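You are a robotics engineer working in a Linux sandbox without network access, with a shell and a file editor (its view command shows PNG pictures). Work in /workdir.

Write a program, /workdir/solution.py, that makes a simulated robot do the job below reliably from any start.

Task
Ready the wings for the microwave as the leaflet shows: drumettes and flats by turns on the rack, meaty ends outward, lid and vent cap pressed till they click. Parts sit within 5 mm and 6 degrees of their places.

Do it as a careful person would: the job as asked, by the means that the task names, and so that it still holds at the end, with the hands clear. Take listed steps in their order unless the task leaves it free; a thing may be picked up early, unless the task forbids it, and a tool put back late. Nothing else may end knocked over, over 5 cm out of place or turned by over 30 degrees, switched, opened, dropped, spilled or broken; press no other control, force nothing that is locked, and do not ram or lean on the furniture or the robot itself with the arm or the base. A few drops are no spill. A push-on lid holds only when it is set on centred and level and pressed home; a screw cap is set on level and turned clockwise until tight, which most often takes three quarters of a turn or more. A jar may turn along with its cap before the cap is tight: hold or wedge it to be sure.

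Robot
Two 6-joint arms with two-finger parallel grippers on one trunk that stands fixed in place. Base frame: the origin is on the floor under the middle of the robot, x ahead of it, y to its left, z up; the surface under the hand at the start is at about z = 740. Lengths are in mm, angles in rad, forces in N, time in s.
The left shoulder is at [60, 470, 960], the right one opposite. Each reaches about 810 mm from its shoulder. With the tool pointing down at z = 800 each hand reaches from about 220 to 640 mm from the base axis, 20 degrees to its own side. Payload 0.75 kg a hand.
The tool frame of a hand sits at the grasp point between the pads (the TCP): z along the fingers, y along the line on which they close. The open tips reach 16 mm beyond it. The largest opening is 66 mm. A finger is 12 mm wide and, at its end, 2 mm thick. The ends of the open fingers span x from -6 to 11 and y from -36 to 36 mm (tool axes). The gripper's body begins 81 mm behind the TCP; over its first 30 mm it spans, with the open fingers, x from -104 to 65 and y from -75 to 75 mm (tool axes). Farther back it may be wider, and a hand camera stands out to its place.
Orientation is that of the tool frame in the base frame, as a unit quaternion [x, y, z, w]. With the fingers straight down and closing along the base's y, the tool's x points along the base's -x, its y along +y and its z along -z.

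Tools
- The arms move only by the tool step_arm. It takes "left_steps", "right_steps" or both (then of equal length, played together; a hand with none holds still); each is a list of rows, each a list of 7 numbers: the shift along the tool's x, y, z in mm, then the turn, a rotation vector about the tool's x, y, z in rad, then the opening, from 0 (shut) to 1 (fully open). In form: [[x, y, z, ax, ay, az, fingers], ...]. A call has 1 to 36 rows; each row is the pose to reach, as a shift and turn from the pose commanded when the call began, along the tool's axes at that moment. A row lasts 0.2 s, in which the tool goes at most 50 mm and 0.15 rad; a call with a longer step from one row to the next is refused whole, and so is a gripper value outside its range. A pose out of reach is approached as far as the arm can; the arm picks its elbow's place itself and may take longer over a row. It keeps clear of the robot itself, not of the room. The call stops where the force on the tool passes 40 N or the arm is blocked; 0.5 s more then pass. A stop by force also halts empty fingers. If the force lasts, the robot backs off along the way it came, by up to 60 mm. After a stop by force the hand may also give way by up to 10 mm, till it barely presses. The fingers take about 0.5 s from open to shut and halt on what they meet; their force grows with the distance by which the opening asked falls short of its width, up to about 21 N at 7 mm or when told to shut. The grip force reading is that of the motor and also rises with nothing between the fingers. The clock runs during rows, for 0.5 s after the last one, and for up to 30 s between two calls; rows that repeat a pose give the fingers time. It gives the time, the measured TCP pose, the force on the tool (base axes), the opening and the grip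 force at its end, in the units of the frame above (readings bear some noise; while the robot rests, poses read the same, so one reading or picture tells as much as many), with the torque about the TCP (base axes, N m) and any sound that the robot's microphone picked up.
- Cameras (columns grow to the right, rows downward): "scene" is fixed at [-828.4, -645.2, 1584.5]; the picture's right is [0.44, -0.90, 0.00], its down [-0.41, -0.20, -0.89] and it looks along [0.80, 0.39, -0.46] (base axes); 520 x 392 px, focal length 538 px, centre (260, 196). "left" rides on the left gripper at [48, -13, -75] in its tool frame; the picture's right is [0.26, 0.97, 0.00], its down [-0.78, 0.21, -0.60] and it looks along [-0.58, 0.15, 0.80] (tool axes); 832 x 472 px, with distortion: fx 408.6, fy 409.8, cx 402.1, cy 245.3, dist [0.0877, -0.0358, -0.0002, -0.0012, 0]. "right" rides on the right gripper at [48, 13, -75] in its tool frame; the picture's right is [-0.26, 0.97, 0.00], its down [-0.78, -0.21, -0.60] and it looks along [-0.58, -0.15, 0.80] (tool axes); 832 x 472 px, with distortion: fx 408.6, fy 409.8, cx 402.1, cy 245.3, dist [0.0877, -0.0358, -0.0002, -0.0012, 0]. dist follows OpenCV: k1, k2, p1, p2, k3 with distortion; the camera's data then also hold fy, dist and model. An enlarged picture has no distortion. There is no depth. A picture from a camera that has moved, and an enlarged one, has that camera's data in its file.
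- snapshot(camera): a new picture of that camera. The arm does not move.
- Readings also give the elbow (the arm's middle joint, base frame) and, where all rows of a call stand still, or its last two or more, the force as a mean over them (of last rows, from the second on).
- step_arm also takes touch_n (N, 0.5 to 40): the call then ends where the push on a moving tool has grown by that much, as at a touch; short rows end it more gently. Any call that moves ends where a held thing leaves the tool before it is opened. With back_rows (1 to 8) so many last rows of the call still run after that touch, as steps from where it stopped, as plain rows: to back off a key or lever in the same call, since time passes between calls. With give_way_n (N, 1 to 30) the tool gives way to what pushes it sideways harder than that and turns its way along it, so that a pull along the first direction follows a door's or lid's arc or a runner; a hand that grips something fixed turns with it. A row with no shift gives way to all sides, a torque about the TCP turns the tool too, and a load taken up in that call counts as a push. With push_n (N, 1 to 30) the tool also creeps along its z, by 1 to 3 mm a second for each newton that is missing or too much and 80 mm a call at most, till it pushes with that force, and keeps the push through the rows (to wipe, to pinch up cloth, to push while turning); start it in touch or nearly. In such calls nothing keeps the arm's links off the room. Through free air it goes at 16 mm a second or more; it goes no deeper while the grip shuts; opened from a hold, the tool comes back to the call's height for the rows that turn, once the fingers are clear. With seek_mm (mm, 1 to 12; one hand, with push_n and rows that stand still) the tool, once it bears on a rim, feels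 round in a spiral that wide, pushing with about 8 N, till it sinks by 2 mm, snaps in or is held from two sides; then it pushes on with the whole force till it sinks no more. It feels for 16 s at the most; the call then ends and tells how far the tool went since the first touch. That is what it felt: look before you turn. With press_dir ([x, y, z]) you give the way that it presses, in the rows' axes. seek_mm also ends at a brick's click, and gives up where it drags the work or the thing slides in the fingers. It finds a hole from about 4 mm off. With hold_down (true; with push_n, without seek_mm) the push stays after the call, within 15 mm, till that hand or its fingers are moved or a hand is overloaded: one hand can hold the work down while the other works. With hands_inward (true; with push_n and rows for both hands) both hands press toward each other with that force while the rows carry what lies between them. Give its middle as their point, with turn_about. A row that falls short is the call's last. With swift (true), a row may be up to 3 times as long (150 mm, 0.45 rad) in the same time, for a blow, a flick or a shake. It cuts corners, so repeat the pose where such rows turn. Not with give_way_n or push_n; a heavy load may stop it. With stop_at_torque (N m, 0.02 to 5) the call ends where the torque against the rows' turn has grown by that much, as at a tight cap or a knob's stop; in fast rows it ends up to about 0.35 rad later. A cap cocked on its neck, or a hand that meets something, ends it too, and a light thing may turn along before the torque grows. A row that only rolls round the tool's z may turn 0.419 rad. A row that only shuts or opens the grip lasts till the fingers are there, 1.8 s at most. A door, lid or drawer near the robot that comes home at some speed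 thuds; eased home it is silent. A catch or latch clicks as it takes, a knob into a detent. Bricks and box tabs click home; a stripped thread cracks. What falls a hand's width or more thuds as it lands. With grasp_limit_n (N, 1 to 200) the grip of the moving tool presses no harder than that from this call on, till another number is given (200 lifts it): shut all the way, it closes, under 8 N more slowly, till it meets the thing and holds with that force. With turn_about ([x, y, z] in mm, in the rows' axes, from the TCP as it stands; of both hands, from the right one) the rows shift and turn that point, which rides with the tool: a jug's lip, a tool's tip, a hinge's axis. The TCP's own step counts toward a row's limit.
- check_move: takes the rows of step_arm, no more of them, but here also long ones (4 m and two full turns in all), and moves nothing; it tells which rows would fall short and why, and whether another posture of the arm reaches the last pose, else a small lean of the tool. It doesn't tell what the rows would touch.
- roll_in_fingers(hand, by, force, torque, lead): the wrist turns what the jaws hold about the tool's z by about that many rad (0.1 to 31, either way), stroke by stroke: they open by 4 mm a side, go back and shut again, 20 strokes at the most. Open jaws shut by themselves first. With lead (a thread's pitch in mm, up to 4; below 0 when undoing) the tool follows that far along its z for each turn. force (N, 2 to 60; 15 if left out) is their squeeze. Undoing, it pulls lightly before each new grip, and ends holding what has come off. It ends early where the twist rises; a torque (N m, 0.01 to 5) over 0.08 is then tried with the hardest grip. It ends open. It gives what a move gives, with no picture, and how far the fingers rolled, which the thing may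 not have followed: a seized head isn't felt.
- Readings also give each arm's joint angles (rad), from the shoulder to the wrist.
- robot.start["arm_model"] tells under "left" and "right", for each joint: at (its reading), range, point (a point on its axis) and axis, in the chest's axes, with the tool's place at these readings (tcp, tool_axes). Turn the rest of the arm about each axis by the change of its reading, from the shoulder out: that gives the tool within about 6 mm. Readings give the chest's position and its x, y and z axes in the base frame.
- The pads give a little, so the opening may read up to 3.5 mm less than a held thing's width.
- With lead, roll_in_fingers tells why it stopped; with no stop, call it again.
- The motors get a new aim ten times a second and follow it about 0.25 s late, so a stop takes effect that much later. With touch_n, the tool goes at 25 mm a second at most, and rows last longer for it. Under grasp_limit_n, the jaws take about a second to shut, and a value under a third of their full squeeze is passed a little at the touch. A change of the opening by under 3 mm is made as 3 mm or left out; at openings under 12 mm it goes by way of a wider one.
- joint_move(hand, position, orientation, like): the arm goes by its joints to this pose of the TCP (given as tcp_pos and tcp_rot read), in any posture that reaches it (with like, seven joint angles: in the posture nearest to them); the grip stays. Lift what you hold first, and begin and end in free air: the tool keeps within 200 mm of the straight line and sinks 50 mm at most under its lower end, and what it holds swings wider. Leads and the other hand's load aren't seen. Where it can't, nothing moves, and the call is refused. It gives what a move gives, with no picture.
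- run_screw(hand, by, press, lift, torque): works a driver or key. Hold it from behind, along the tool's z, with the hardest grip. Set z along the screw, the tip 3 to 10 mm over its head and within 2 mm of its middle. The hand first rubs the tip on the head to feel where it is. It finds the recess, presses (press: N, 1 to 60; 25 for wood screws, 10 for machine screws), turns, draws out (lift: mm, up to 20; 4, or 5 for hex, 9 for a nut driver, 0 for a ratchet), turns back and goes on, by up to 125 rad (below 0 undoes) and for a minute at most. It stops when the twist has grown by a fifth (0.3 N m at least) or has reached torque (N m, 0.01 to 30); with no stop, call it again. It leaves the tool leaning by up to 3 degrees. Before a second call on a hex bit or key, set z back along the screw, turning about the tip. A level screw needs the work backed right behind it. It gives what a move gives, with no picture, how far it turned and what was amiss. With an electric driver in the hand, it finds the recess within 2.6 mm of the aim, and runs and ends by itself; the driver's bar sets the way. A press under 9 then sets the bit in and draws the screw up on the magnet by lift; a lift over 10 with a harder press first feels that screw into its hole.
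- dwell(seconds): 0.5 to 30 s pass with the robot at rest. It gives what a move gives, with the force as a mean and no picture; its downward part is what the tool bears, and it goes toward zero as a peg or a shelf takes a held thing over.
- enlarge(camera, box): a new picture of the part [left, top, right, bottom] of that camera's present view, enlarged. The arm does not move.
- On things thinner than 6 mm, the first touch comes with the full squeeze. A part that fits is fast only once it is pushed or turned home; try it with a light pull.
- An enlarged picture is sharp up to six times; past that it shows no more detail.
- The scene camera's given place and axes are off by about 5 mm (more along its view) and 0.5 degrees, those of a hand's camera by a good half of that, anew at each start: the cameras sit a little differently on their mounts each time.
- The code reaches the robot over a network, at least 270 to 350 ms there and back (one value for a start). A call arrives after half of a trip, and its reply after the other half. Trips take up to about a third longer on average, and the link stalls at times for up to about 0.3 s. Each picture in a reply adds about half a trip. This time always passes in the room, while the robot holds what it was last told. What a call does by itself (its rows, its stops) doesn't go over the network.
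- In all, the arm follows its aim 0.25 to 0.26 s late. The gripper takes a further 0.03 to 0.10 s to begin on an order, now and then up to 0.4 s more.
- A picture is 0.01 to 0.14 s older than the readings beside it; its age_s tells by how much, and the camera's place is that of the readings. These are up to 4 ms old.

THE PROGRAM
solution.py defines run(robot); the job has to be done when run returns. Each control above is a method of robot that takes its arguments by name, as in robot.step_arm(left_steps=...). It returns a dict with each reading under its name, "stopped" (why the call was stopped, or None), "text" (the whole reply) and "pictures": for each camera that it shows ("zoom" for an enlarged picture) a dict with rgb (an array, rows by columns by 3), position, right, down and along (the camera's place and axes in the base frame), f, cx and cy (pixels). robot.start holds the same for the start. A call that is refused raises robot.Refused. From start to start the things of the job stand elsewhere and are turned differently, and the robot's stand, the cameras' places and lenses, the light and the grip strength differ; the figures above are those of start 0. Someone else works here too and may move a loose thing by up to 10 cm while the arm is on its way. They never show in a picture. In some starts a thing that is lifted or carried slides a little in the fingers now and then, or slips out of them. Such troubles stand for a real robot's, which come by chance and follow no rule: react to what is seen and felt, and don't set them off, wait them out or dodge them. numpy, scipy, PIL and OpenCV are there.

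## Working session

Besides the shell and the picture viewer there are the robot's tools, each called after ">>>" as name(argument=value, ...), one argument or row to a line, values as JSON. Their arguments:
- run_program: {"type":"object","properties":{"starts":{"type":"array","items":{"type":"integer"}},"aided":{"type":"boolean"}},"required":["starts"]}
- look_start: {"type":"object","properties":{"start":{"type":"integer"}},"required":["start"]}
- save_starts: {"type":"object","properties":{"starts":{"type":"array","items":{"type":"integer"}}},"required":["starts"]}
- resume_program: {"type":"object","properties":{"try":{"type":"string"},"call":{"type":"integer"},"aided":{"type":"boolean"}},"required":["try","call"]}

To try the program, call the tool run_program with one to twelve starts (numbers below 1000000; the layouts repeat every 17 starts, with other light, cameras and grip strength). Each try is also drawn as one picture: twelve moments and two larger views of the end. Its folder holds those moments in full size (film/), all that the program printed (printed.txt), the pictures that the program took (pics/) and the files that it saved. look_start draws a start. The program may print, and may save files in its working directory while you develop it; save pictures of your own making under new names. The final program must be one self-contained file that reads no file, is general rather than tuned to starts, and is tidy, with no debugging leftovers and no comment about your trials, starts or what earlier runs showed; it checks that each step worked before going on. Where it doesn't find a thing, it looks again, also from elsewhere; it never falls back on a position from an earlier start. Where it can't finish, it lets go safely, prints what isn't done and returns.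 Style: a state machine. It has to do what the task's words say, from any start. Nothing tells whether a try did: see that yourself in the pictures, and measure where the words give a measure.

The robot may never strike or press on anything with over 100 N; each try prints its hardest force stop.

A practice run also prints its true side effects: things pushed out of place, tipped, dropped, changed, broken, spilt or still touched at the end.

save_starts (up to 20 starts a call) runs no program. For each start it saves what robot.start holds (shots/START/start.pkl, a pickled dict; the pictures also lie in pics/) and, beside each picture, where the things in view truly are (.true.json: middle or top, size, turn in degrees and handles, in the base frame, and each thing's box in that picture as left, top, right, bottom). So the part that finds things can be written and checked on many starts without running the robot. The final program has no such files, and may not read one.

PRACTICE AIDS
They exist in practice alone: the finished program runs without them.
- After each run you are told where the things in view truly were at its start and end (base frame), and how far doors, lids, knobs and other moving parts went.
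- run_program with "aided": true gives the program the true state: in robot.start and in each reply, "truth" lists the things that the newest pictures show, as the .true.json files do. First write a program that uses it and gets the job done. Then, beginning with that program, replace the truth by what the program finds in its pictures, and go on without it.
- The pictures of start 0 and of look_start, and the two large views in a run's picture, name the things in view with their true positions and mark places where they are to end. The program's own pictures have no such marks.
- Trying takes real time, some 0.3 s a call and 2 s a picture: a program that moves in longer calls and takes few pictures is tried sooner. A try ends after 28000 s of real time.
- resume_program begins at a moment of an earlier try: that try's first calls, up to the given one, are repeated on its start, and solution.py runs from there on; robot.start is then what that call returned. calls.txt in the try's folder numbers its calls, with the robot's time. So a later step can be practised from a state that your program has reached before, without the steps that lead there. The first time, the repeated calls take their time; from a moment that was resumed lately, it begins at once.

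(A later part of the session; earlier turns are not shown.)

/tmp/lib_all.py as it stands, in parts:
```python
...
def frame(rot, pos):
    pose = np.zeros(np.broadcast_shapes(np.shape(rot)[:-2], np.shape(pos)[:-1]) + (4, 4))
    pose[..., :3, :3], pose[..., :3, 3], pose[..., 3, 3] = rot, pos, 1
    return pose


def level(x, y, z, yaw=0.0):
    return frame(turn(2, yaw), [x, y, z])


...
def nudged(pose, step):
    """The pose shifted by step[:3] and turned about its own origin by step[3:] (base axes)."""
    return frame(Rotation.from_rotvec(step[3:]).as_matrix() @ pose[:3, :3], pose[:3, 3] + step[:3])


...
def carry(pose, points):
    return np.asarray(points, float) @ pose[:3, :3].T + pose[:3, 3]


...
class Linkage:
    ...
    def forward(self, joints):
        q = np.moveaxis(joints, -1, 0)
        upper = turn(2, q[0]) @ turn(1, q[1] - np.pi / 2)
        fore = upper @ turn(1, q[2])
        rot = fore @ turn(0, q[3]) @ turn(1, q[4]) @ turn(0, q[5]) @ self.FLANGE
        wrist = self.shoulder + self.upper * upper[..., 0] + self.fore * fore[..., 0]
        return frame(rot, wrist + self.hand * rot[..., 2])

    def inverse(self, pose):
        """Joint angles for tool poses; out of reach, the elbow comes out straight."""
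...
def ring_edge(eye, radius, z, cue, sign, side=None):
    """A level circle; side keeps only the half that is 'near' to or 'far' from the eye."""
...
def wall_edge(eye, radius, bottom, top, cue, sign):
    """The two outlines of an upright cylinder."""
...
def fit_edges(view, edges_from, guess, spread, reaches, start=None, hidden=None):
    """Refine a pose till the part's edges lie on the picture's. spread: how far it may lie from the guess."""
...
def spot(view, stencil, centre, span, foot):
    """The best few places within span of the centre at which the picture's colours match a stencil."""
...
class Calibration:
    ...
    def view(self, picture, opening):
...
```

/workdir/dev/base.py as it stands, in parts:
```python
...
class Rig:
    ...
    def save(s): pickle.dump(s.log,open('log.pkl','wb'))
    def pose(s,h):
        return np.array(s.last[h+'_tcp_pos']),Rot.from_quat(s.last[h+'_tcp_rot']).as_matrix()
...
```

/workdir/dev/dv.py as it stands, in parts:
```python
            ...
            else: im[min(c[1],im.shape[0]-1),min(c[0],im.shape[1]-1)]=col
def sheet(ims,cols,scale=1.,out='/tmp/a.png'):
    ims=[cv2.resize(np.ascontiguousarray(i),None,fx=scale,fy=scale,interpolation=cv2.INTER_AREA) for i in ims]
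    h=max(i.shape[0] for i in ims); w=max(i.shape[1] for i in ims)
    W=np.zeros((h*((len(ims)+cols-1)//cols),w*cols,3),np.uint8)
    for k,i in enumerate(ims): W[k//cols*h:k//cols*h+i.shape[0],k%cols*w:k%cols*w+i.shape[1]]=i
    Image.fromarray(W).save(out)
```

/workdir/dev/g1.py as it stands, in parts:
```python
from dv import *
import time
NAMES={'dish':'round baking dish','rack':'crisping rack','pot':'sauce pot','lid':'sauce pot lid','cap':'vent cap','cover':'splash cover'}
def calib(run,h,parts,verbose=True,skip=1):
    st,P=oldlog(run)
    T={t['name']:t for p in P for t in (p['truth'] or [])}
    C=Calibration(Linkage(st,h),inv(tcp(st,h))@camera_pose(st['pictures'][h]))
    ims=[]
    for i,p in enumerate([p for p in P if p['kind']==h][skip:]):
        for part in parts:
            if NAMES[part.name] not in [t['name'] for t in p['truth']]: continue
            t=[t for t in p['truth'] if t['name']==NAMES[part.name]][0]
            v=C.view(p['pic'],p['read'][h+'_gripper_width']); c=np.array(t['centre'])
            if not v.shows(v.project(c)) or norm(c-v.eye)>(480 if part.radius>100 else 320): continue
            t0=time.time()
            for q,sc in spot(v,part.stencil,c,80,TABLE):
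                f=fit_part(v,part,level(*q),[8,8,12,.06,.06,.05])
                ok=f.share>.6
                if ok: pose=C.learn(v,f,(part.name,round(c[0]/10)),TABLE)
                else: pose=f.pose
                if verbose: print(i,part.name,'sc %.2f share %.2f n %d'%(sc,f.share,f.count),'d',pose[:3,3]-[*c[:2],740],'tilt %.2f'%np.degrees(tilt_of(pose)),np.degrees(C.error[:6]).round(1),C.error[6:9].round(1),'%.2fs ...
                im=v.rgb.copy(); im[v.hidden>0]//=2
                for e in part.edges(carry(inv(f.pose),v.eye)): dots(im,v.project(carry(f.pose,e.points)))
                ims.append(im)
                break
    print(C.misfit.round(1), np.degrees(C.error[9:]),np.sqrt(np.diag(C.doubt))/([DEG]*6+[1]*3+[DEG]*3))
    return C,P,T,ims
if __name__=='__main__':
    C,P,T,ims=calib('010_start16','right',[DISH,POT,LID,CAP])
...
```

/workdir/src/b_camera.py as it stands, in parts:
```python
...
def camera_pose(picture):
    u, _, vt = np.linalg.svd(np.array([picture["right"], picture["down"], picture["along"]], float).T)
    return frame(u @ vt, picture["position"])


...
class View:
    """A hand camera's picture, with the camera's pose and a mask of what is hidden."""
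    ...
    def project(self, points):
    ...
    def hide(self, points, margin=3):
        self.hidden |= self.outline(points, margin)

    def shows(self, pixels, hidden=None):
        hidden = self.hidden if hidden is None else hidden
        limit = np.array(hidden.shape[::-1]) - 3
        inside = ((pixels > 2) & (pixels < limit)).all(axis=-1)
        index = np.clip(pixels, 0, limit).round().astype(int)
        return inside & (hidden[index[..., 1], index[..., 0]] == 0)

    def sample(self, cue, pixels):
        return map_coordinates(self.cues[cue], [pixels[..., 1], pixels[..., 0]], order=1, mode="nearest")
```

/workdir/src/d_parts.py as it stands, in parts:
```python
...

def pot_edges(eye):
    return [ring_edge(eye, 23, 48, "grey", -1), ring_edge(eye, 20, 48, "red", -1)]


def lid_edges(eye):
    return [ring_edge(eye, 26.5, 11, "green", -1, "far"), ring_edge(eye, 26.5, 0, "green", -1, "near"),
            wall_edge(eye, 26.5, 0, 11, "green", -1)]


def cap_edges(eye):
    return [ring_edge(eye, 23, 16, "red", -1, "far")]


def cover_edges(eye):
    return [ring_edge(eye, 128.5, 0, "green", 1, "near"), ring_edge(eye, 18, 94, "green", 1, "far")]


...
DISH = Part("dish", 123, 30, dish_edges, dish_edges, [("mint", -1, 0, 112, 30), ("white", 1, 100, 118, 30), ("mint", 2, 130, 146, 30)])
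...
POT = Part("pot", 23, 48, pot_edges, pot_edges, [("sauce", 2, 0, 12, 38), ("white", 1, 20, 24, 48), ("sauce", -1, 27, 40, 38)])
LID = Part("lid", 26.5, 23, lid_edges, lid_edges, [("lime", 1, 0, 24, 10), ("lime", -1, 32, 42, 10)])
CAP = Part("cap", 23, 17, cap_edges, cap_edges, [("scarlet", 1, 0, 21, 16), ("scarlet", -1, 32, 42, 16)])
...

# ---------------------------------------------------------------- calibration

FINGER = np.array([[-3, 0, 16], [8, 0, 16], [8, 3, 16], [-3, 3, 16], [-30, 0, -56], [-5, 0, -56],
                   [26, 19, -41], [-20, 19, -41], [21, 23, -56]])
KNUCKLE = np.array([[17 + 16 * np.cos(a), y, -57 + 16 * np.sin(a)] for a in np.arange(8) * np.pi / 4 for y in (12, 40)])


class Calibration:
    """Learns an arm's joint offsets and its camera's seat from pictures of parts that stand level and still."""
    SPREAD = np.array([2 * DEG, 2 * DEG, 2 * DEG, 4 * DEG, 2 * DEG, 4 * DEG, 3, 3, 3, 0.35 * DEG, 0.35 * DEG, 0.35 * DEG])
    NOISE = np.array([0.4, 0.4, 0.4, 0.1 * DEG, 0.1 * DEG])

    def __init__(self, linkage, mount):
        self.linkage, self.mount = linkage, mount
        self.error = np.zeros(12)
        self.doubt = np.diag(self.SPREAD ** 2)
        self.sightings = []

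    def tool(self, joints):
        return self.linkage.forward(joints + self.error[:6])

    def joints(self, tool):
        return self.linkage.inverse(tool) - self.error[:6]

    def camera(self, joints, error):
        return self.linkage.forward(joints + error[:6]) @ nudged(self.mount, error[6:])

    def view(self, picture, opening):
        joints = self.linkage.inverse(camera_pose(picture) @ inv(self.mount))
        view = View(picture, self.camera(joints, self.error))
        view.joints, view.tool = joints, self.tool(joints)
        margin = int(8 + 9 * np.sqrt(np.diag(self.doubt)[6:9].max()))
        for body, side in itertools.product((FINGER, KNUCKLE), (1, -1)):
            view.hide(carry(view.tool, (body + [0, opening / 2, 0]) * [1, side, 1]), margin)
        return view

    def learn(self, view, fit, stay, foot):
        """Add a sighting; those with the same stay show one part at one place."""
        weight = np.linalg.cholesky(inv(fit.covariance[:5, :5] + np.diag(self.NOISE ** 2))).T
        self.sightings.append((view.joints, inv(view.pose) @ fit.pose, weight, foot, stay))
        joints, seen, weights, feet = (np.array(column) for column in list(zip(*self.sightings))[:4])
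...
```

```bash
cd /workdir/dev; cat > g2.py <<'E'
from g1 import *
out=[]
DATA=[]
for run in ('010_start16','010_start9'):
    C,P,T,_=calib(run,'right',[DISH,POT,CAP],False)
    Z=[p for p in P if p['kind']=='zoom' and p['cam']=='right']
    seq=[DISH]*7+[COVER]*6+[POT]*4+[LID]*4+[CAP]*4
    print(len(Z))
    for p,part in zip(Z,seq):
        v=C.view(p['pic'],66); c=np.array(T[NAMES[part.name]]['centre'])
        for q,sc in spot(v,part.stencil,c,40,TABLE):
            f=fit_edges(v,part.edges,level(*q),[5,5,1.,.002,.002,.01],(25,12,6,3,2))
            print(part.name,'%.2f %.2f'%(sc,f.share),f.pose[:3,3]-[*c[:2],740]); DATA.append((part,v,f.pose,run)); break
pickle.dump([(d[0].name,d[1].rgb,d[1].pose,d[1].focal,d[1].centre,d[1].hidden,d[2],d[3]) for d in DATA],open('zooms.pkl','wb'))
E
python3 g2.py | paste - - | cut -c1-150
```

```text
[0.9 0.5 0.9 1.7 1.1 0.6 0.7 0.9 0.8 1.  0.5 0.8 0.4 4.3 1.  0.6 1.9 0.9 1.2 1.5 1.3] [-0.23 -0.1   0.04] [1.83 0.09 0.13 0.04 0.08 0.36 0.33 0.47 0.4
dish 0.82 0.89 [12.06 -5.04 -0.04]	dish 0.86 0.92 [11.89 -5.21 -0.1 ]
dish 0.81 0.91 [11.95 -5.53 -0.3 ]	dish 0.69 0.94 [11.68 -5.63  0.11]
dish 0.77 0.88 [12.22 -4.99 -0.02]	dish 0.80 0.93 [11.79 -5.29 -0.14]
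dish 0.83 0.96 [12.14 -5.36  0.12]	cover 0.90 0.50 [ 7.53 -3.43  0.14]
cover 0.77 0.72 [ 6.66 -3.32  1.19]	cover 0.75 0.21 [ 6.69 -4.27 -0.01]
cover 0.73 0.49 [ 5.9  -4.33  0.47]	cover 0.70 0.50 [ 8.97 -4.95  0.17]
cover 0.76 0.63 [ 4.4  -5.04  2.44]	pot 0.74 0.70 [ 8.92 -4.22 -0.16]
pot 0.50 0.84 [ 9.07 -5.08  0.32]	pot 0.90 0.79 [ 9.24 -5.    0.16]
pot 0.83 0.81 [ 8.81 -4.52  0.31]	lid 0.98 0.95 [11.26 -3.07 -3.03]
lid 1.00 0.44 [10.77 -3.26 -1.36]	lid 0.95 0.41 [11.28 -2.71 -2.85]
lid 0.98 0.48 [10.85 -3.08 -0.94]	cap 0.84 0.79 [ 9.6  -1.91 -2.53]
cap 0.88 0.64 [ 8.79 -2.79 -1.08]	cap 0.86 0.90 [ 9.77 -3.08 -2.3 ]
cap 0.88 0.88 [ 8.91 -1.65 -1.51]	[1.1 0.5 0.8 0.3 1.1 3.5 3.3 0.2 0.8 0.5 0.8 0.5 0.9 0.8 1.2 1.8 1.1 1.  0.7] [-0.62  0.04 -0.  ] [1.75 0.08 0.11 0.
25	dish 0.80 0.99 [ 18.13 -11.52   0.06]
dish 0.73 0.99 [ 17.61 -10.67  -0.25]	dish 0.78 0.75 [ 17.39 -10.88   0.14]
dish 0.76 0.98 [ 17.45 -10.5   -0.05]	dish 0.81 0.90 [ 17.76 -10.16  -0.21]
dish 0.84 0.91 [ 16.99 -10.83   0.79]	dish 0.82 0.94 [ 17.49 -10.68   0.55]
cover 0.79 0.39 [ 9.32 -9.82  0.1 ]	cover 0.70 0.70 [  5.98 -10.94   0.94]
cover 0.80 0.53 [  8.87 -11.63   2.27]	cover 0.77 0.57 [  7.94 -13.08   0.62]
cover 0.78 0.45 [ 10.01 -11.7    0.08]	cover 0.71 0.91 [  5.65 -13.59   3.16]
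pot 0.58 0.62 [13.62 -6.87  0.19]	pot 0.49 0.70 [13.81 -6.68  0.45]
pot 0.86 0.83 [13.6  -6.97  0.27]	pot 0.59 0.69 [13.71 -6.39 -0.05]
lid 0.98 0.88 [10.76 -8.89 -1.32]	lid 1.00 0.48 [11.33 -9.21 -0.85]
lid 1.00 0.63 [10.52 -9.1  -1.94]	lid 0.98 0.38 [11.33 -8.93 -1.36]
cap 0.82 0.94 [ 7.32 -7.99 -2.33]	cap 0.89 0.80 [ 7.44 -7.22 -1.1 ]
cap 0.87 0.84 [ 7.08 -7.85 -1.38]	cap 0.88 0.88 [ 7.28 -7.21 -1.23]
```

```bash
cd /workdir/dev; cat > g3.py <<'E'
from dv import *
Z=pickle.load(open('zooms.pkl','rb'))
def mk(z):
    n,rgb,pose,f,c,hid,T,run=z
    v=View(dict(rgb=rgb,f=f[0],fy=f[1],cx=c[0]+.5,cy=c[1]+.5),pose); v.hidden=hid; return v
RANGE={'dish':(105,130,-3,35,.2),'cover':(108,134,-3,85,.25),'chim':(5,25,65,100,.15),'pot':(14,27,-3,52,.15),'lid':(4,30,-3,27,.12),'cap':(14,27,-3,21,.1)}
ims=[]
for name,(r0,r1,z0,z1,st) in RANGE.items():
    rs=np.arange(r0,r1,st); zs=np.arange(z1,z0,-st); acc={k:np.zeros((len(zs),len(rs))) for k in ('all',)}
    cnt=0
    for z in Z:
        if z[0]!={'chim':'cover'}.get(name,name): continue
        v=mk(z); T=z[6].copy(); T[2,3]=740
        if z[0] in('cover','lid','cap'):
            same=[y[6][:2,3] for y in Z if y[0]==z[0] and y[7]==z[7]]
            if z[0]=='cover':
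                f=fit_edges(v,lambda e:[ring_edge(e,18,94,'green',1,'far'),wall_edge(e,18,78,94,'green',1)],T,[3,3,.1,1e-3,1e-3,.01],(8,4,2)); T=f.pose
            else:
                ed={'lid':lambda e:[ring_edge(e,26.5,10,'green',-1,'far'),ring_edge(e,26.5,0,'green',-1,'near')],'cap':lambda e:[ring_edge(e,23,15,'red',-1,'far')]}[z[0]]
                T=fit_edges(v,ed,T,[3,3,.05,1e-3,1e-3,.01],(12,8,4,3)).pose
        g=cv2.GaussianBlur(np.sqrt(v.rgb.astype(np.float32)+5),(0,0),.8)
        gx=cv2.Sobel(g,-1,1,0); gy=cv2.Sobel(g,-1,0,1); v.cues['m']=np.sqrt(np.sqrt((gx**2+gy**2).sum(2)))
        for a in np.arange(60)*np.pi/30:
            P=np.stack(np.broadcast_arrays(rs[None]*np.cos(a),rs[None]*np.sin(a),zs[:,None]),-1)
            uv=v.project(carry(T,P)); acc['all']+=v.sample('m',uv)*v.shows(uv)
    A=acc['all']; A=(A-A.min())/(A.max()-A.min()); S=780/len(zs) if len(zs)/len(rs)>1.6 else 420/len(rs)
    im=cv2.applyColorMap((cv2.resize(A,None,fx=S,fy=S)*255).astype(np.uint8),cv2.COLORMAP_JET)[...,::-1].copy()
    from scipy.ndimage import maximum_filter
    pk=np.argwhere((A==maximum_filter(A,int(1.5/st)))&(A>.45)); print(name,[(round(rs[j],1),round(zs[i],1),round(A[i,j],2)) for i,j in sorted(pk.tolist(),key=lambda p:-A[p[0],p[1]])[:9]].__repr__().replace('np.float64',''))
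    for r in range(int(r0//5+1)*5,r1,5): x=int((r-r0)/st*S); cv2.line(im,(x,0),(x,8),(255,255,255)); cv2.putText(im,str(r),(x-8,20),0,.35,(255,255,255))
    for z in range(int(z0//5+1)*5,z1,5): y=int((z1-z)/st*S); cv2.line(im,(0,y),(8,y),(255,255,255)); cv2.putText(im,str(z),(10,y+4),0,.35,(255,255,255))
    ims.append(im)
W=np.zeros((790,sum(i.shape[1]+4 for i in ims),3),np.uint8); x=0
for i in ims: W[:min(790,i.shape[0]),x:x+i.shape[1]]=i[:790]; x+=i.shape[1]+4
Image.fromarray(W).resize((int(W.shape[1]*.85),int(790*.85))).save('/tmp/a.png')
E
time python3 g3.py
```

```text
dish [((122.8), (29.8), (1.0)), ((120.8), (31.8), (0.64)), ((114.8), (4.6), (0.55)), ((120.0), (29.6), (0.54)), ((120.2), (-0.8), (0.46))]
cover [((119.0), (6.8), (1.0)), ((131.2), (8.2), (0.74)), ((113.2), (20.0), (0.6)), ((110.8), (60.0), (0.57)), ((117.0), (15.5), (0.55)), ((125.8), (-2.8), (0.5)), ((133.8), (-2.8), (0.5)), ((126.8), (-0.2), (0.49)), ((108.0), (65.2), (0.49))]
chim [((19.3), (92.6), (1.0)), ((12.1), (92.8), (0.95)), ((10.7), (97.9), (0.63)), ((13.1), (96.5), (0.6)), ((20.2), (80.5), (0.59)), ((19.3), (67.0), (0.59)), ((11.5), (66.8), (0.57)), ((11.8), (78.4), (0.55)), ((20.8), (73.9), (0.47))]
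pot [((20.0), (48.3), (1.0)), ((23.0), (48.3), (0.75)), ((21.5), (49.6), (0.49))]
lid [((26.6), (9.0), (1.0)), ((9.0), (21.6), (0.78)), ((25.6), (10.3), (0.77)), ((7.5), (23.2), (0.6)), ((8.9), (9.8), (0.59)), ((26.6), (-0.0), (0.57))]
cap [((22.9), (15.3), (1.0)), ((20.9), (17.4), (0.57))]
real	0m28.683s
user	0m28.309s
sys	0m0.559s
```

View /tmp/a.png

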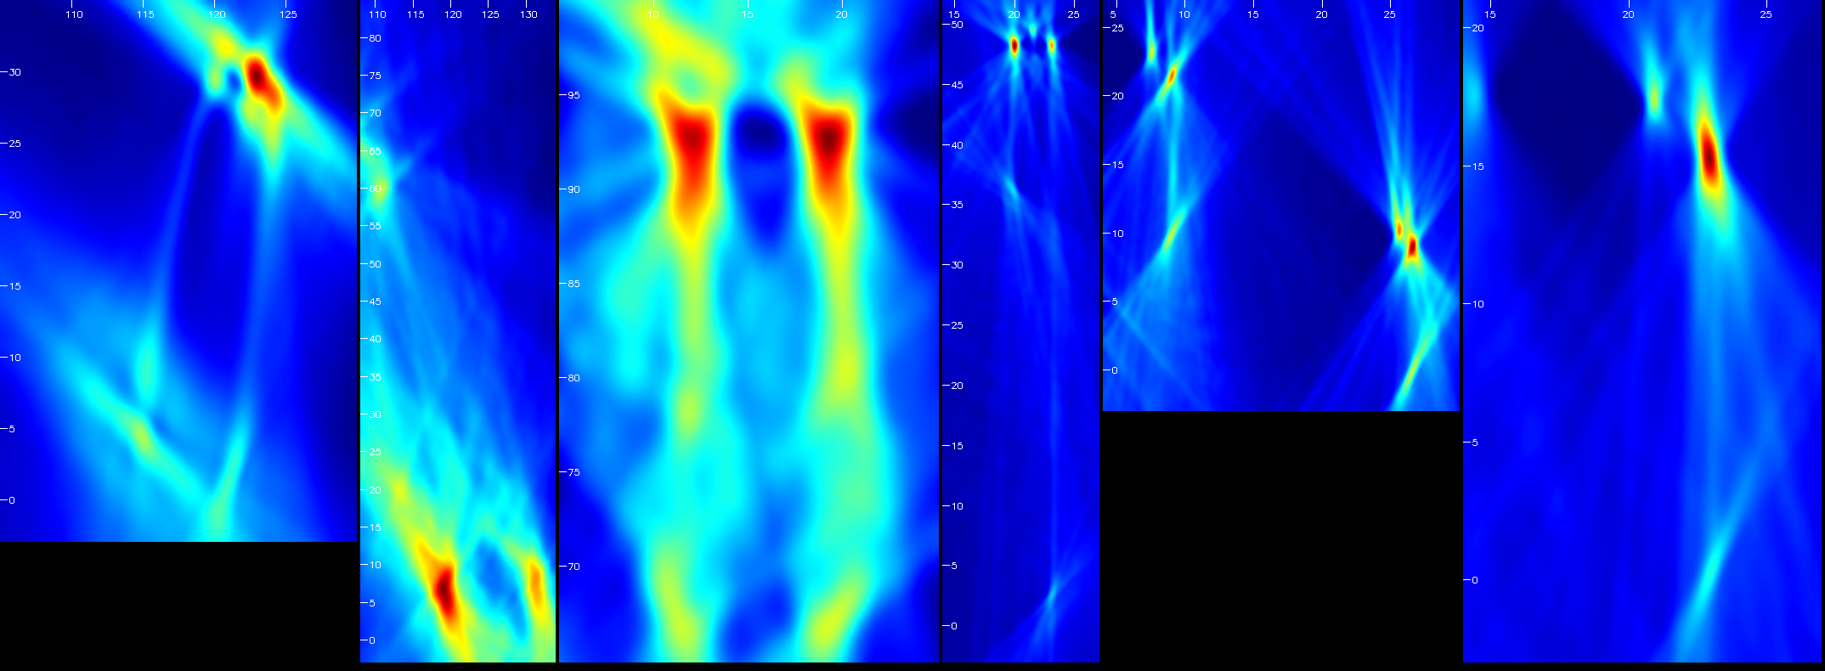

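```bash
cd /workdir/src; python3 - <<'E'
s=open('d_parts.py').read()
a=s.index('def pot_edges'); b=s.index('def cover_edges')
s=s[:a]+'''def pot_edges(eye):
    return [ring_edge(eye, 23, 48, "grey", -1), ring_edge(eye, 20, 48, "red", -1)]


def lid_edges(eye):
    return [ring_edge(eye, 26.5, 9, "green", -1, "far"), ring_edge(eye, 26.5, 0, "green", -1, "near"),
            wall_edge(eye, 26.5, 0, 9, "green", -1)]


def cap_edges(eye):
    return [ring_edge(eye, 23, 15, "red", -1, "far"), wall_edge(eye, 23, 5, 15, "red", -1)]


'''+s[b:]
open('d_parts.py','w').write(s)
E
cd ../dev; cat > g4.py <<'E'
from g1 import *
from scipy.ndimage import maximum_filter
def truecal(run,h,parts):
    C,P,T,_=calib(run,h,parts,False)
    # waist offset from the true positions
    a=[]
    for j,seen,w,foot,stay in C.sightings:
        p=(C.camera(j,C.error)@seen)[:2,3]-C.linkage.shoulder[:2]; t=np.array(T[NAMES[stay[0]]]['centre'][:2])-C.linkage.shoulder[:2]
        a.append([np.arctan2(t[1],t[0])-np.arctan2(p[1],p[0]),norm(t)-norm(p)])
    a=np.array(a); C.error[0]+=np.median(a[:,0]); print(run,np.degrees(C.error[:6]),C.error[6:9],'radial',np.median(a[:,1]),np.std(a[:,1]))
    return C,P,T
def hough(VT,r0,r1,z0,z1,st,S):
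    rs=np.arange(r0,r1,st); zs=np.arange(z1,z0,-st); A=0
    for v,T in VT:
        g=cv2.GaussianBlur(np.sqrt(v.rgb.astype(np.float32)+5),(0,0),1.)
        gx=cv2.Sobel(g,-1,1,0); gy=cv2.Sobel(g,-1,0,1); v.cues['m']=np.sqrt(np.sqrt((gx**2+gy**2).sum(2)))
        for a in np.arange(60)*np.pi/30:
            P=np.stack(np.broadcast_arrays(rs[None]*np.cos(a),rs[None]*np.sin(a),zs[:,None]),-1)
            uv=v.project(carry(T,P)); A=A+v.sample('m',uv)*v.shows(uv)
    A=(A-A.min())/(A.max()-A.min())
    im=cv2.applyColorMap((cv2.resize(A,None,fx=S,fy=S)*255).astype(np.uint8),cv2.COLORMAP_JET)[...,::-1].copy()
    pk=np.argwhere((A==maximum_filter(A,int(1.5/st)))&(A>.4)); print([(float(round(rs[j],1)),float(round(zs[i],1)),float(round(A[i,j],2))) for i,j in sorted(pk.tolist(),key=lambda p:-A[p[0],p[1]])[:12]])
    for r in range(int(r0//5+1)*5,r1,5): x=int((r-r0)/st*S); cv2.line(im,(x,0),(x,8),(255,255,255)); cv2.putText(im,str(r),(x-8,20),0,.35,(255,255,255))
    for z in range(int(z0//5+1)*5,z1,5): y=int((z1-z)/st*S); cv2.line(im,(0,y),(8,y),(255,255,255)); cv2.putText(im,str(z),(10,y+4),0,.35,(255,255,255))
    return im
if __name__=='__main__':
    VT=[]
    for run in ('010_start16','010_start9'):
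        C,P,T=truecal(run,'right',[DISH,POT,LID,CAP])
        Z=[p for p in P if p['kind']=='zoom' and p['cam']=='right'][7:13]
        for p in Z:
            v=C.view(p['pic'],66); c=T['splash cover']['centre']
            f=fit_edges(v,lambda e:[ring_edge(e,19.5,94,'grey',-1,'far'),ring_edge(e,12,94,'grey',1)],level(c[0],c[1],740),[1,1,.3,1e-3,1e-3,.01],(4,3,2)); print(f.pose[:3,3]-[c[0],c[1],740],f.share)
            VT.append((v,f.pose))
    sheet([hough(VT,110,134,-3,22,.2,4),hough(VT,100,125,55,80,.2,4),hough(VT,5,27,70,99,.2,3.5)],3)
E
python3 g4.py
```

```text
[1.  0.6 1.  1.8 1.2 0.7 0.8 1.2 0.7 1.  0.5 0.6 0.4 4.3 0.4 1.2 1.1 0.7 0.8 1.  1.6 1.4 1.6 1.6 1.5] [-0.22 -0.07  0.03] [1.79 0.09 0.12 0.03 0.07 0.36 0.33 0.47 0.41 0.06 0.07 0.35]
010_start16 [ 0.34  0.25 -0.29 -0.02 -1.61  0.75] [ 2.31 -1.88 -2.  ] radial -4.265629499037686 1.4434932994137282
[1.41 0.57 0.01] 0.2653061224489796
[-0.39 -0.23  0.01] 0.06818181818181818
[0.45 0.03 0.03] 0.044444444444444446
[-0.84 -0.45 -0.05] 0.06818181818181818
[-0.58 -0.74 -0.03] 0.06521739130434782
[0. 0. 0.] 0.0
[1.1 0.5 0.7 0.4 1.  3.6 3.4 0.2 0.9 1.  0.4 0.5 1.1 0.5 0.6 0.7 1.  1.5 0.5 0.4 0.7 1.6 1.7 1.6 1.3 0.9] [-0.58  0.01 -0.01] [1.75 0.07 0.1  0.03 0.07 0.36 0.33 0.43 0.36 0.06 0.06 0.35]
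010_start9 [ 0.51  0.09  0.06  0.39 -1.77  0.54] [-2.69  0.19 -2.4 ] radial -5.355979409387544 2.2238185165163267
[ 0.2  -0.08  0.  ] 0.06
[0.92 0.26 0.08] 0.13636363636363635
[-0.31  0.54  0.03] 0.045454545454545456
[-0.43  0.82  0.08] 0.06818181818181818
[-0.46 -0.31 -0.02] 0.08695652173913043
[-0.44  0.77  0.03] 0.044444444444444446
[(122.6, 10.6, 1.0), (124.8, 8.6, 0.8999999761581421), (118.8, 22.0, 0.8100000023841858), (120.4, 20.6, 0.800000011920929), (115.8, 18.0, 0.75), (113.6, 15.0, 0.7400000095367432), (110.8, 11.0, 0.6399999856948853), (110.6, 21.6, 0.6299999952316284), (118.6, 6.4, 0.5799999833106995), (125.8, 17.2, 0.5699999928474426)]
[(101.4, 73.0, 1.0), (102.0, 61.8, 0.9599999785423279), (102.0, 70.2, 0.9300000071525574), (103.4, 66.4, 0.8700000047683716), (106.6, 67.2, 0.8600000143051147), (111.4, 69.0, 0.8500000238418579), (104.6, 71.6, 0.8399999737739563), (105.4, 70.6, 0.8399999737739563), (109.8, 69.6, 0.8299999833106995), (105.4, 57.8, 0.8199999928474426), (114.0, 63.4, 0.8100000023841858), (101.2, 55.2, 0.7799999713897705)]
[(12.4, 95.6, 1.0), (12.0, 98.6, 0.9800000190734863), (5.0, 92.0, 0.9300000071525574), (5.0, 95.0, 0.9200000166893005), (10.0, 89.6, 0.8399999737739563), (10.4, 90.6, 0.8399999737739563), (5.4, 87.0, 0.8199999928474426), (8.2, 86.0, 0.7799999713897705), (5.0, 78.8, 0.7699999809265137), (7.0, 99.0, 0.699999988079071), (12.6, 83.8, 0.699999988079071), (12.0, 80.6, 0.6399999856948853)]
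```

View /tmp/a.png

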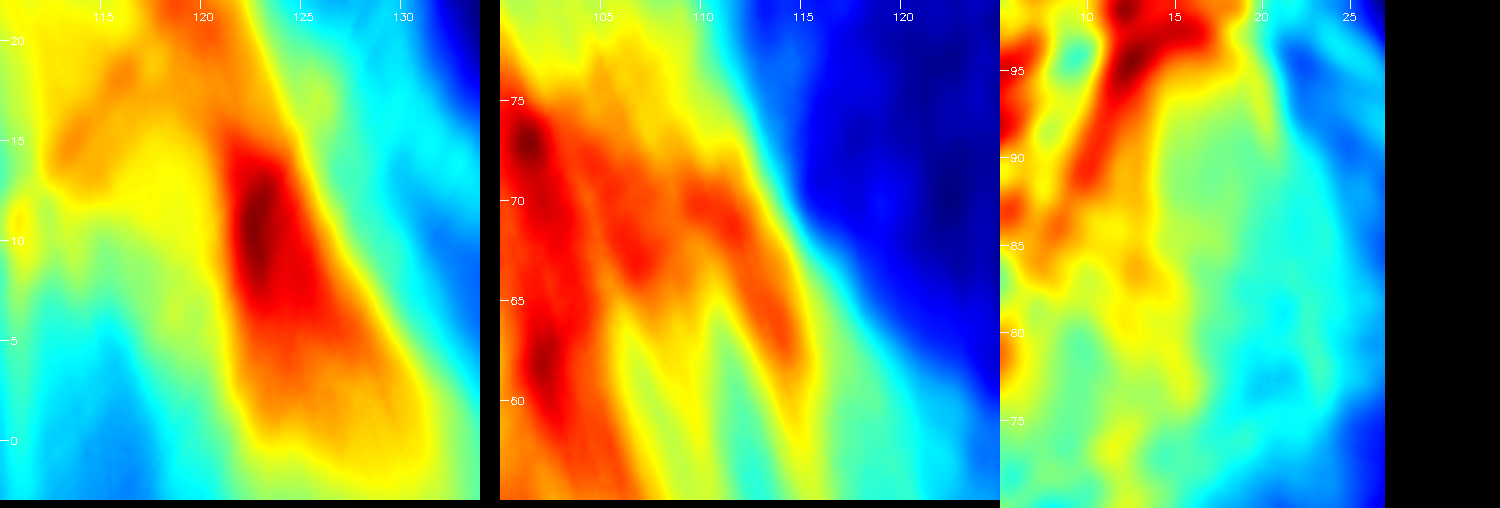

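```bash
cd /workdir/dev; cat > g5.py <<'E'
from g1 import *
def ext(C,T,mode,truthxy):
    S=C.sightings; q,seen,W,feet=(np.array(c) for c in list(zip(*S))[:4]); K=C.linkage
    stays=sorted({s[4] for s in S}); member=np.array([[s[4]==t for t in stays] for s in S],float)
    tr=np.array([truthxy[t] for t in stays])
    U,F,H=K.upper,K.fore,K.hand
    names=['bx','by','bz','btx','bty','U','F','s2','s3','s5']; sig=np.array([8,8,8,.02,.02,4,4,.03,.03,.03])*np.array([1 if n in mode else 1e-4 for n in names])
    def res(x,full=False):
        e=x[12:22]; K.upper=U+e[5]; K.fore=F+e[6]
        r3=np.sin(q[:,1]+q[:,2]); r5=K.forward(q)[:,:2,2]; r5=r5[:,0]*np.cos(q[:,0])+r5[:,1]*np.sin(q[:,0])
        qq=q.copy(); qq[:,1]+=e[7]*(np.sin(q[:,1])+.6*r3+.2*r5-1.2); qq[:,2]+=e[8]*(r3+.3*r5-.9); qq[:,4]+=e[9]*r5
        B=frame(np.eye(3),K.shoulder); B=nudged(B,np.r_[e[:5],0])@inv(B)
        P=B@C.camera(qq,x[:12])@seen; K.upper=U; K.fore=F
        pl=x[22:].reshape(-1,2)
        m=np.column_stack([P[:,:2,3]-member@pl,P[:,2,3]-feet,-P[:,1,2],P[:,0,2]]); mw=np.einsum('nij,nj->ni',W,m)
        if full: return m,mw
        return np.r_[mw.ravel(),x[:12]/C.SPREAD,e/sig,((pl-tr)/.4).ravel()]
    s=least_squares(res,np.r_[C.error,np.zeros(10),tr.ravel()],x_scale='jac',loss='soft_l1',f_scale=1.5)
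    m,mw=res(s.x,True); sd=np.sqrt(np.diag(inv(s.jac.T@s.jac)))
    u=np.array([1,1,1,DEG,DEG,1,1,DEG,DEG,DEG])
    print('  %-34s cost %6.1f'%(' '.join(mode),s.cost),'dq',np.degrees(s.x[:6]),'m',s.x[6:9].round(1),' '.join('%s %.2f(%.2f)'%(n,a,b) for n,a,b in zip(names,s.x[12:22]/u,sd[12:22]/u) if n in mode))
for run,h,parts in (('008_start16','left',[RACK]),('008_start50','left',[RACK]),('010_start16','right',[DISH,POT,LID,CAP]),('010_start9','right',[DISH,POT,LID,CAP])):
    C,P,T,_=calib(run,h,parts,False); print(run,len(C.sightings))
    txy={s[4]:T[NAMES[s[4][0]]]['centre'][:2] for s in C.sightings}
    for mode in ([],['bx','by'],['bx','by','bz'],['bx','by','bz','btx','bty'],['bx','by','bz','U','F'],['bx','by','bz','s2','s3','s5'],['s2','s3','s5'],['U','F']):
        ext(C,T,mode,txy)
E
python3 g5.py | grep -v '^\['
```

```text
 0.5 0.5 0.5 0.5 0.4 0.5 1.1 0.5 0.4 0.5 0.7 0.6 0.6 0.6] [-0.2  -0.24 -0.  ] [1.93 0.04 0.05 0.02 0.02 0.35 0.17 0.34 0.2  0.03 0.02 0.35]
008_start16 56
                                     cost   47.8 dq [-1.76  0.18 -0.03  4.79  0.21 -2.25] m [-1.  -1.1 -0.7] 
  bx by                              cost   43.1 dq [-1.47  0.16 -0.    4.78  0.21 -2.26] m [-1.  -1.1 -0.7] bx 0.86(2.62) by -2.85(7.26)
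  bx by bz                           cost   34.7 dq [-1.47  0.02 -0.01  4.79  0.32 -2.22] m [-1.1 -1.1 -1.5] bx 0.93(2.62) by -2.86(7.26) bz -1.99(0.48)
  bx by bz btx bty                   cost   27.1 dq [-1.49 -0.35  0.06  4.77  0.32 -2.26] m [-0.9 -1.  -0.8] bx 1.35(2.65) by -3.08(7.32) bz -0.98(0.54) btx 0.23(0.06) bty 0.31(0.10)
  bx by bz U F                       cost   28.5 dq [-1.46  0.   -0.    4.77  0.32 -2.21] m [-1.5 -1.1 -0.1] bx -1.05(2.66) by -2.11(7.17) bz -1.02(0.58) U 0.96(0.43) F 1.41(0.40)
  bx by bz s2 s3 s5                  cost   33.8 dq [-1.46  0.05 -0.06  4.79  0.34 -2.21] m [-1.1 -1.1 -1.5] bx 0.78(2.65) by -2.77(7.25) bz -2.03(0.77) s2 -0.06(0.07) s3 0.01(0.09) s5 -0.05(0.07)
  s2 s3 s5                           cost   39.0 dq [-1.72  0.28 -0.24  4.78  0.26 -2.23] m [-1.2 -1.2 -0.6] s2 -0.20(0.06) s3 0.05(0.09) s5 0.10(0.05)
  U F                                cost   30.7 dq [-1.72  0.07 -0.01  4.77  0.28 -2.23] m [-1.4 -1.1  0.1] U 0.76(0.35) F 1.52(0.25)
 0.6 0.5 0.6 0.5 0.5 0.7 0.3 0.3 0.5 0.4 0.4 0.3 0.5 0.5] [-0.24  0.02 -0.03] [1.94 0.04 0.04 0.02 0.02 0.35 0.16 0.35 0.21 0.03 0.02 0.35]
008_start50 56
                                     cost   45.7 dq [-1.93  0.23 -0.1   4.79  0.23 -2.25] m [-0.6  0.8  0.5] 
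  bx by                              cost   37.4 dq [-1.57  0.22 -0.08  4.79  0.23 -2.26] m [-0.6  0.8  0.5] bx 1.65(2.67) by -3.42(7.39)
  bx by bz                           cost   33.6 dq [-1.57  0.11 -0.06  4.79  0.29 -2.23] m [-0.6  0.8 -0. ] bx 1.75(2.67) by -3.40(7.39) bz -1.32(0.48)
  bx by bz btx bty                   cost   31.9 dq [-1.58 -0.09 -0.02  4.78  0.29 -2.25] m [-0.5  0.9  0.4] bx 1.97(2.68) by -3.54(7.42) bz -0.81(0.56) btx 0.12(0.06) bty 0.17(0.11)
  bx by bz U F                       cost   26.9 dq [-1.57  0.09 -0.04  4.77  0.29 -2.22] m [-1.   0.9  1.4] bx -0.29(2.68) by -2.65(7.26) bz -0.49(0.56) U 1.17(0.43) F 1.38(0.39)
  bx by bz s2 s3 s5                  cost   32.2 dq [-1.57  0.08 -0.08  4.79  0.35 -2.21] m [-0.7  0.8 -0.5] bx 1.89(2.70) by -3.36(7.38) bz -2.15(0.78) s2 0.01(0.07) s3 -0.11(0.10) s5 -0.10(0.07)
  s2 s3 s5                           cost   41.7 dq [-1.88  0.34 -0.29  4.78  0.28 -2.23] m [-0.8  0.7  0.6] s2 -0.17(0.06) s3 -0.06(0.09) s5 0.07(0.05)
  U F                                cost   27.5 dq [-1.85  0.11 -0.05  4.77  0.28 -2.23] m [-1.1  0.9  1.8] U 1.34(0.34) F 1.68(0.24)
010_start16 25
                                     cost  141.1 dq [ 0.44 -0.24  0.44 -0.04 -1.75  0.8 ] m [ 3.3 -1.7 -1.3] 
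  bx by                              cost   96.3 dq [-0.09  0.12 -0.18 -0.02 -1.64  0.75] m [ 2.2 -1.9 -1.1] bx -6.56(0.73) by -0.02(0.75)
  bx by bz                           cost   94.1 dq [-0.11  0.29 -0.1  -0.01 -1.84  0.72] m [ 2.4 -1.8 -0.7] bx -6.60(0.71) by 0.05(0.73) bz 2.30(1.12)
  bx by bz btx bty                   cost   87.7 dq [-0.14 -0.64 -0.1   0.   -1.54  0.73] m [ 3.5 -1.3  0.4] bx -5.34(0.84) by 1.16(0.85) bz 2.93(1.11) btx -0.60(0.18) bty 0.71(0.21)
  bx by bz U F                       cost   92.9 dq [-0.1   0.24 -0.12 -0.   -1.8   0.71] m [ 2.4 -1.9 -0.6] bx -6.63(0.86) by -0.10(0.85) bz 1.03(1.36) U 0.99(0.80) F -0.56(0.62)
  bx by bz s2 s3 s5                  cost   93.3 dq [-0.12  0.39 -0.15 -0.02 -1.91  0.7 ] m [ 2.4 -1.8  0.3] bx -7.12(0.89) by -0.25(0.82) bz 3.84(1.83) s2 -0.03(0.14) s3 0.01(0.32) s5 0.25(0.25)
  s2 s3 s5                           cost  123.4 dq [ 0.36 -0.4   0.85  0.03 -2.05  0.75] m [ 3.2 -1.6 -2.3] s2 0.39(0.13) s3 0.14(0.35) s5 -0.46(0.21)
  U F                                cost  115.3 dq [ 0.34 -0.03  0.27  0.01 -2.04  0.75] m [ 3.  -1.7 -2.5] U -1.51(0.66) F -2.99(0.47)
010_start9 26
                                     cost  155.7 dq [ 0.4  -0.29  0.7   0.43 -1.93  0.52] m [-1.9 -0.2 -2.6] 
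  bx by                              cost  107.1 dq [-0.18  0.    0.15  0.41 -1.83  0.49] m [-2.9 -0.  -2. ] bx -7.23(0.64) by 0.69(0.54)
  bx by bz                           cost  103.8 dq [-0.18  0.14  0.27  0.45 -2.05  0.42] m [-2.8  0.3 -0.6] bx -6.98(0.64) by 0.25(0.57) bz 2.82(1.10)
  bx by bz btx bty                   cost   89.4 dq [-0.24 -0.97  0.46  0.45 -1.91  0.35] m [-1.9  1.6  1.4] bx -4.81(0.79) by 1.50(0.78) bz 5.66(1.42) btx -0.55(0.14) bty 1.04(0.20)
  bx by bz U F                       cost  103.2 dq [-0.17  0.15  0.25  0.44 -2.02  0.44] m [-2.8  0.3 -0.5] bx -7.29(0.73) by 0.01(0.61) bz 2.56(1.45) U 0.59(0.65) F 0.26(0.55)
  bx by bz s2 s3 s5                  cost  102.4 dq [-0.21  0.3   0.15  0.45 -2.08  0.39] m [-2.7  0.4  0.1] bx -7.59(0.76) by 0.05(0.59) bz 4.08(1.62) s2 -0.04(0.15) s3 -0.19(0.36) s5 0.26(0.19)
  s2 s3 s5                           cost  142.3 dq [ 0.36 -0.46  1.06  0.51 -2.09  0.51] m [-2.4  0.4 -2.5] s2 0.40(0.14) s3 -0.26(0.36) s5 -0.25(0.19)
  U F                                cost  140.3 dq [ 0.37 -0.26  0.69  0.48 -2.15  0.48] m [-2.4  0.2 -2.2] U -0.72(0.56) F -2.47(0.47)
```

```bash
cd /workdir/src; python3 - <<'E'
s=open('d_parts.py').read()
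a=s.index('# ---------------------------------------------------------------- calibration')
cal=s[a:]; s=s[:a].rstrip()+'\n'
open('d_parts.py','w').write(s)
open('f_calibration.py','w').write('''

# ---------------------------------------------------------------- calibration

FINGER = np.array([[-3, 0, 16], [8, 0, 16], [8, 3, 16], [-3, 3, 16], [-30, 0, -56], [-5, 0, -56],
                   [26, 19, -41], [-20, 19, -41], [21, 23, -56]])
KNUCKLE = np.array([[17 + 16 * np.cos(a), y, -57 + 16 * np.sin(a)] for a in np.arange(8) * np.pi / 4 for y in (12, 40)])


class Calibration:
    """Learns how an arm's readings differ from the truth, from pictures of parts that stand level and still.

    The errors: six joint offsets, the camera's seat (shift, turn) and the shoulder's seat (height, two tilts).
    """
    SPREAD = np.array([1, 2, 2, 4, 2, 4, 3, 3, 3, 0.35, 0.35, 0.35, 3, 0.6, 0.6]) * np.repeat([DEG, 1, DEG, 1, DEG], [6, 3, 3, 1, 2])
    NOISE = np.array([0.4, 0.4, 0.4, 0.1 * DEG, 0.1 * DEG])

    def __init__(self, linkage, mount):
        self.linkage, self.mount = linkage, mount
        self.error = np.zeros(len(self.SPREAD))
        self.doubt = np.diag(self.SPREAD ** 2)
        self.sightings = []

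    def base(self, error):
        seat = level(*self.linkage.shoulder)
        return nudged(seat, np.array([0, 0, *error[12:15], 0])) @ inv(seat)

    def tool(self, joints):
        """The tool's true pose at these joint readings."""
        return self.base(self.error) @ self.linkage.forward(joints + self.error[:6])

    def joints(self, tool):
        """The joint readings at which the tool truly has this pose."""
        return self.linkage.inverse(inv(self.base(self.error)) @ tool) - self.error[:6]

    def camera(self, joints, error):
        return self.base(error) @ self.linkage.forward(joints + error[:6]) @ nudged(self.mount, error[6:12])

    def view(self, picture, opening):
        joints = self.linkage.inverse(camera_pose(picture) @ inv(self.mount))
        view = View(picture, self.camera(joints, self.error))
        view.joints, view.tool = joints, self.tool(joints)
        margin = int(6 + 7 * np.sqrt(np.diag(self.doubt)[6:9].max()))
        for body, side in itertools.product((FINGER, KNUCKLE), (1, -1)):
            view.hide(carry(view.tool, (body + [0, opening / 2, 0]) * [1, side, 1]), margin)
        return view

    def learn(self, view, fit, stay, foot):
        """Add a sighting and solve anew. Sightings with the same stay show one part at one place."""
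        weight = np.linalg.cholesky(inv(fit.covariance[:5, :5] + np.diag(self.NOISE ** 2))).T
        self.sightings.append((view.joints, inv(view.pose) @ fit.pose, weight, foot, stay))
        joints, seen, weights, feet = (np.array(column) for column in list(zip(*self.sightings))[:4])
        stays = sorted({s[4] for s in self.sightings})
        member = np.array([[s[4] == stay for stay in stays] for s in self.sightings], float)
        n = len(self.error)

        def misses(x):
            poses = self.camera(joints, x[:n]) @ seen
            miss = np.column_stack([poses[:, :2, 3] - member @ x[n:].reshape(-1, 2), poses[:, 2, 3] - feet,
                                    -poses[:, 1, 2], poses[:, 0, 2]])
            miss = np.einsum("nij,nj->ni", weights, miss)
            size = (miss ** 2).sum(axis=1, keepdims=True) / 12 + 1e-9
            return np.concatenate([(miss * np.sqrt(np.log1p(size) / size)).ravel(), x[:n] / self.SPREAD])

        places = member.T @ (self.camera(joints, self.error) @ seen)[:, :2, 3] / member.sum(axis=0)[:, None]
        solved = least_squares(misses, np.concatenate([self.error, places.ravel()]), x_scale="jac", ftol=1e-5)
        self.error = solved.x[:n]
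        self.doubt = inv(solved.jac.T @ solved.jac)[:n, :n]
        self.misfit = np.sqrt((solved.fun[:-n].reshape(-1, 5) ** 2).mean(axis=1))
        return self.camera(view.joints, self.error) @ seen[-1]
''')
E
cd ../dev; sed -i 's|np.degrees(C.error\[9:\]),np.sqrt(np.diag(C.doubt))/(\[DEG\]\*6+\[1\]\*3+\[DEG\]\*3))|C.error/UN,np.sqrt(np.diag(C.doubt))/UN)|; s|^import time|import time\nUN=np.repeat([DEG,1,DEG,1,DEG],[6,3,3,1,2])|' g1.py
cat > g6.py <<'E'
from g4 import *
VT=[]
for run in ('010_start16','010_start9'):
    C,P,T,_=calib(run,'right',[DISH,POT,LID,CAP],False)
    Z=[p for p in P if p['kind']=='zoom' and p['cam']=='right'][7:13]
    for p in Z:
        v=C.view(p['pic'],66); c=np.array(T['splash cover']['centre'])+[6.5,0,0]
        T0=level(c[0],c[1],740)
        f=fit_edges(v,lambda e:[ring_edge(e,19.5,94,'green',1,'far'),wall_edge(e,19.5,80,94,'green',1),ring_edge(e,128.5,0,'green',1,'near'),ring_edge(e,128.5,7,'green',1,'far')],T0,[5,5,.3,1e-3,1e-3,.01],(16,8,4,3,2)); print(f.pose[:3,3]-[c[0],c[1],740],f.share)
        VT.append((v,f.pose))
sheet([hough(VT,110,134,-3,22,.2,4),hough(VT,100,125,55,80,.2,4),hough(VT,5,27,70,99,.2,3.5)],3)
E
python3 g6.py
```

```text
[0.6 0.6 0.8 1.6 0.9 0.5 0.7 0.7 0.4 0.5 0.4 0.3 0.4 0.6 1.1 3.4 0.5 0.7 0.8 1.  1.1 0.9 1.4 1.1 1.3] [ 0.2  -0.31 -0.21 -0.03 -1.64  0.86  3.25 -1.13  0.57 -0.03 -0.38  0.03  3.94 -0.47  0.6 ] [0.98 0.25 0.13 0.04 0.14 0.37 0.42 0.54 0.6  0.09 0.1  0.35 1.   0.16 0.18]
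[-0.4  2.5 -0.1] 0.19653179190751446
[-0.88  1.92  0.11] 0.26136363636363635
[ 1.64  1.11 -0.09] 0.18791946308724833
[-1.14  1.82  0.02] 0.19718309859154928
[ 0.51  2.   -0.1 ] 0.22448979591836735
[1.13 1.61 0.12] 0.17159763313609466
[1.1 0.5 0.6 0.5 0.7 2.5 2.4 0.4 0.5 0.5 0.5 0.5 0.8 0.6 0.5 0.7 1.2 1.  0.7 0.6 0.5 0.8 0.7 1.2 1.2 1.3 1.1 1.  0.6] [-0.01 -0.77  0.22  0.4  -1.79  0.44 -1.9   1.23  0.51 -0.35 -0.21 -0.02  3.78 -0.52  0.78] [0.96 0.2  0.11 0.04 0.11 0.36 0.35 0.49 0.68 0.08 0.07 0.35 1.12 0.11 0.15]
[-1.57  1.14 -0.17] 0.2012987012987013
[-2.63  1.28  0.14] 0.27450980392156865
[-1.05  0.42  0.16] 0.24324324324324326
[-1.42 -1.32  0.06] 0.23333333333333334
[-2.41  1.09  0.08] 0.2222222222222222
[-1.71 -0.44  0.1 ] 0.19310344827586207
[(117.6, 12.0, 1.0), (129.6, 12.8, 0.7300000190734863), (125.8, 0.0, 0.4399999976158142), (124.2, 3.0, 0.4300000071525574), (124.0, -2.8, 0.4000000059604645)]
[(104.4, 70.6, 1.0), (109.6, 64.0, 0.8500000238418579), (102.6, 55.2, 0.4300000071525574)]
[(12.0, 96.0, 1.0), (19.0, 96.0, 0.9900000095367432), (19.0, 70.6, 0.5799999833106995), (11.8, 70.4, 0.5199999809265137), (9.0, 87.0, 0.4300000071525574), (19.8, 84.4, 0.4300000071525574), (10.6, 78.2, 0.41999998688697815), (11.0, 81.2, 0.4099999964237213)]
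```

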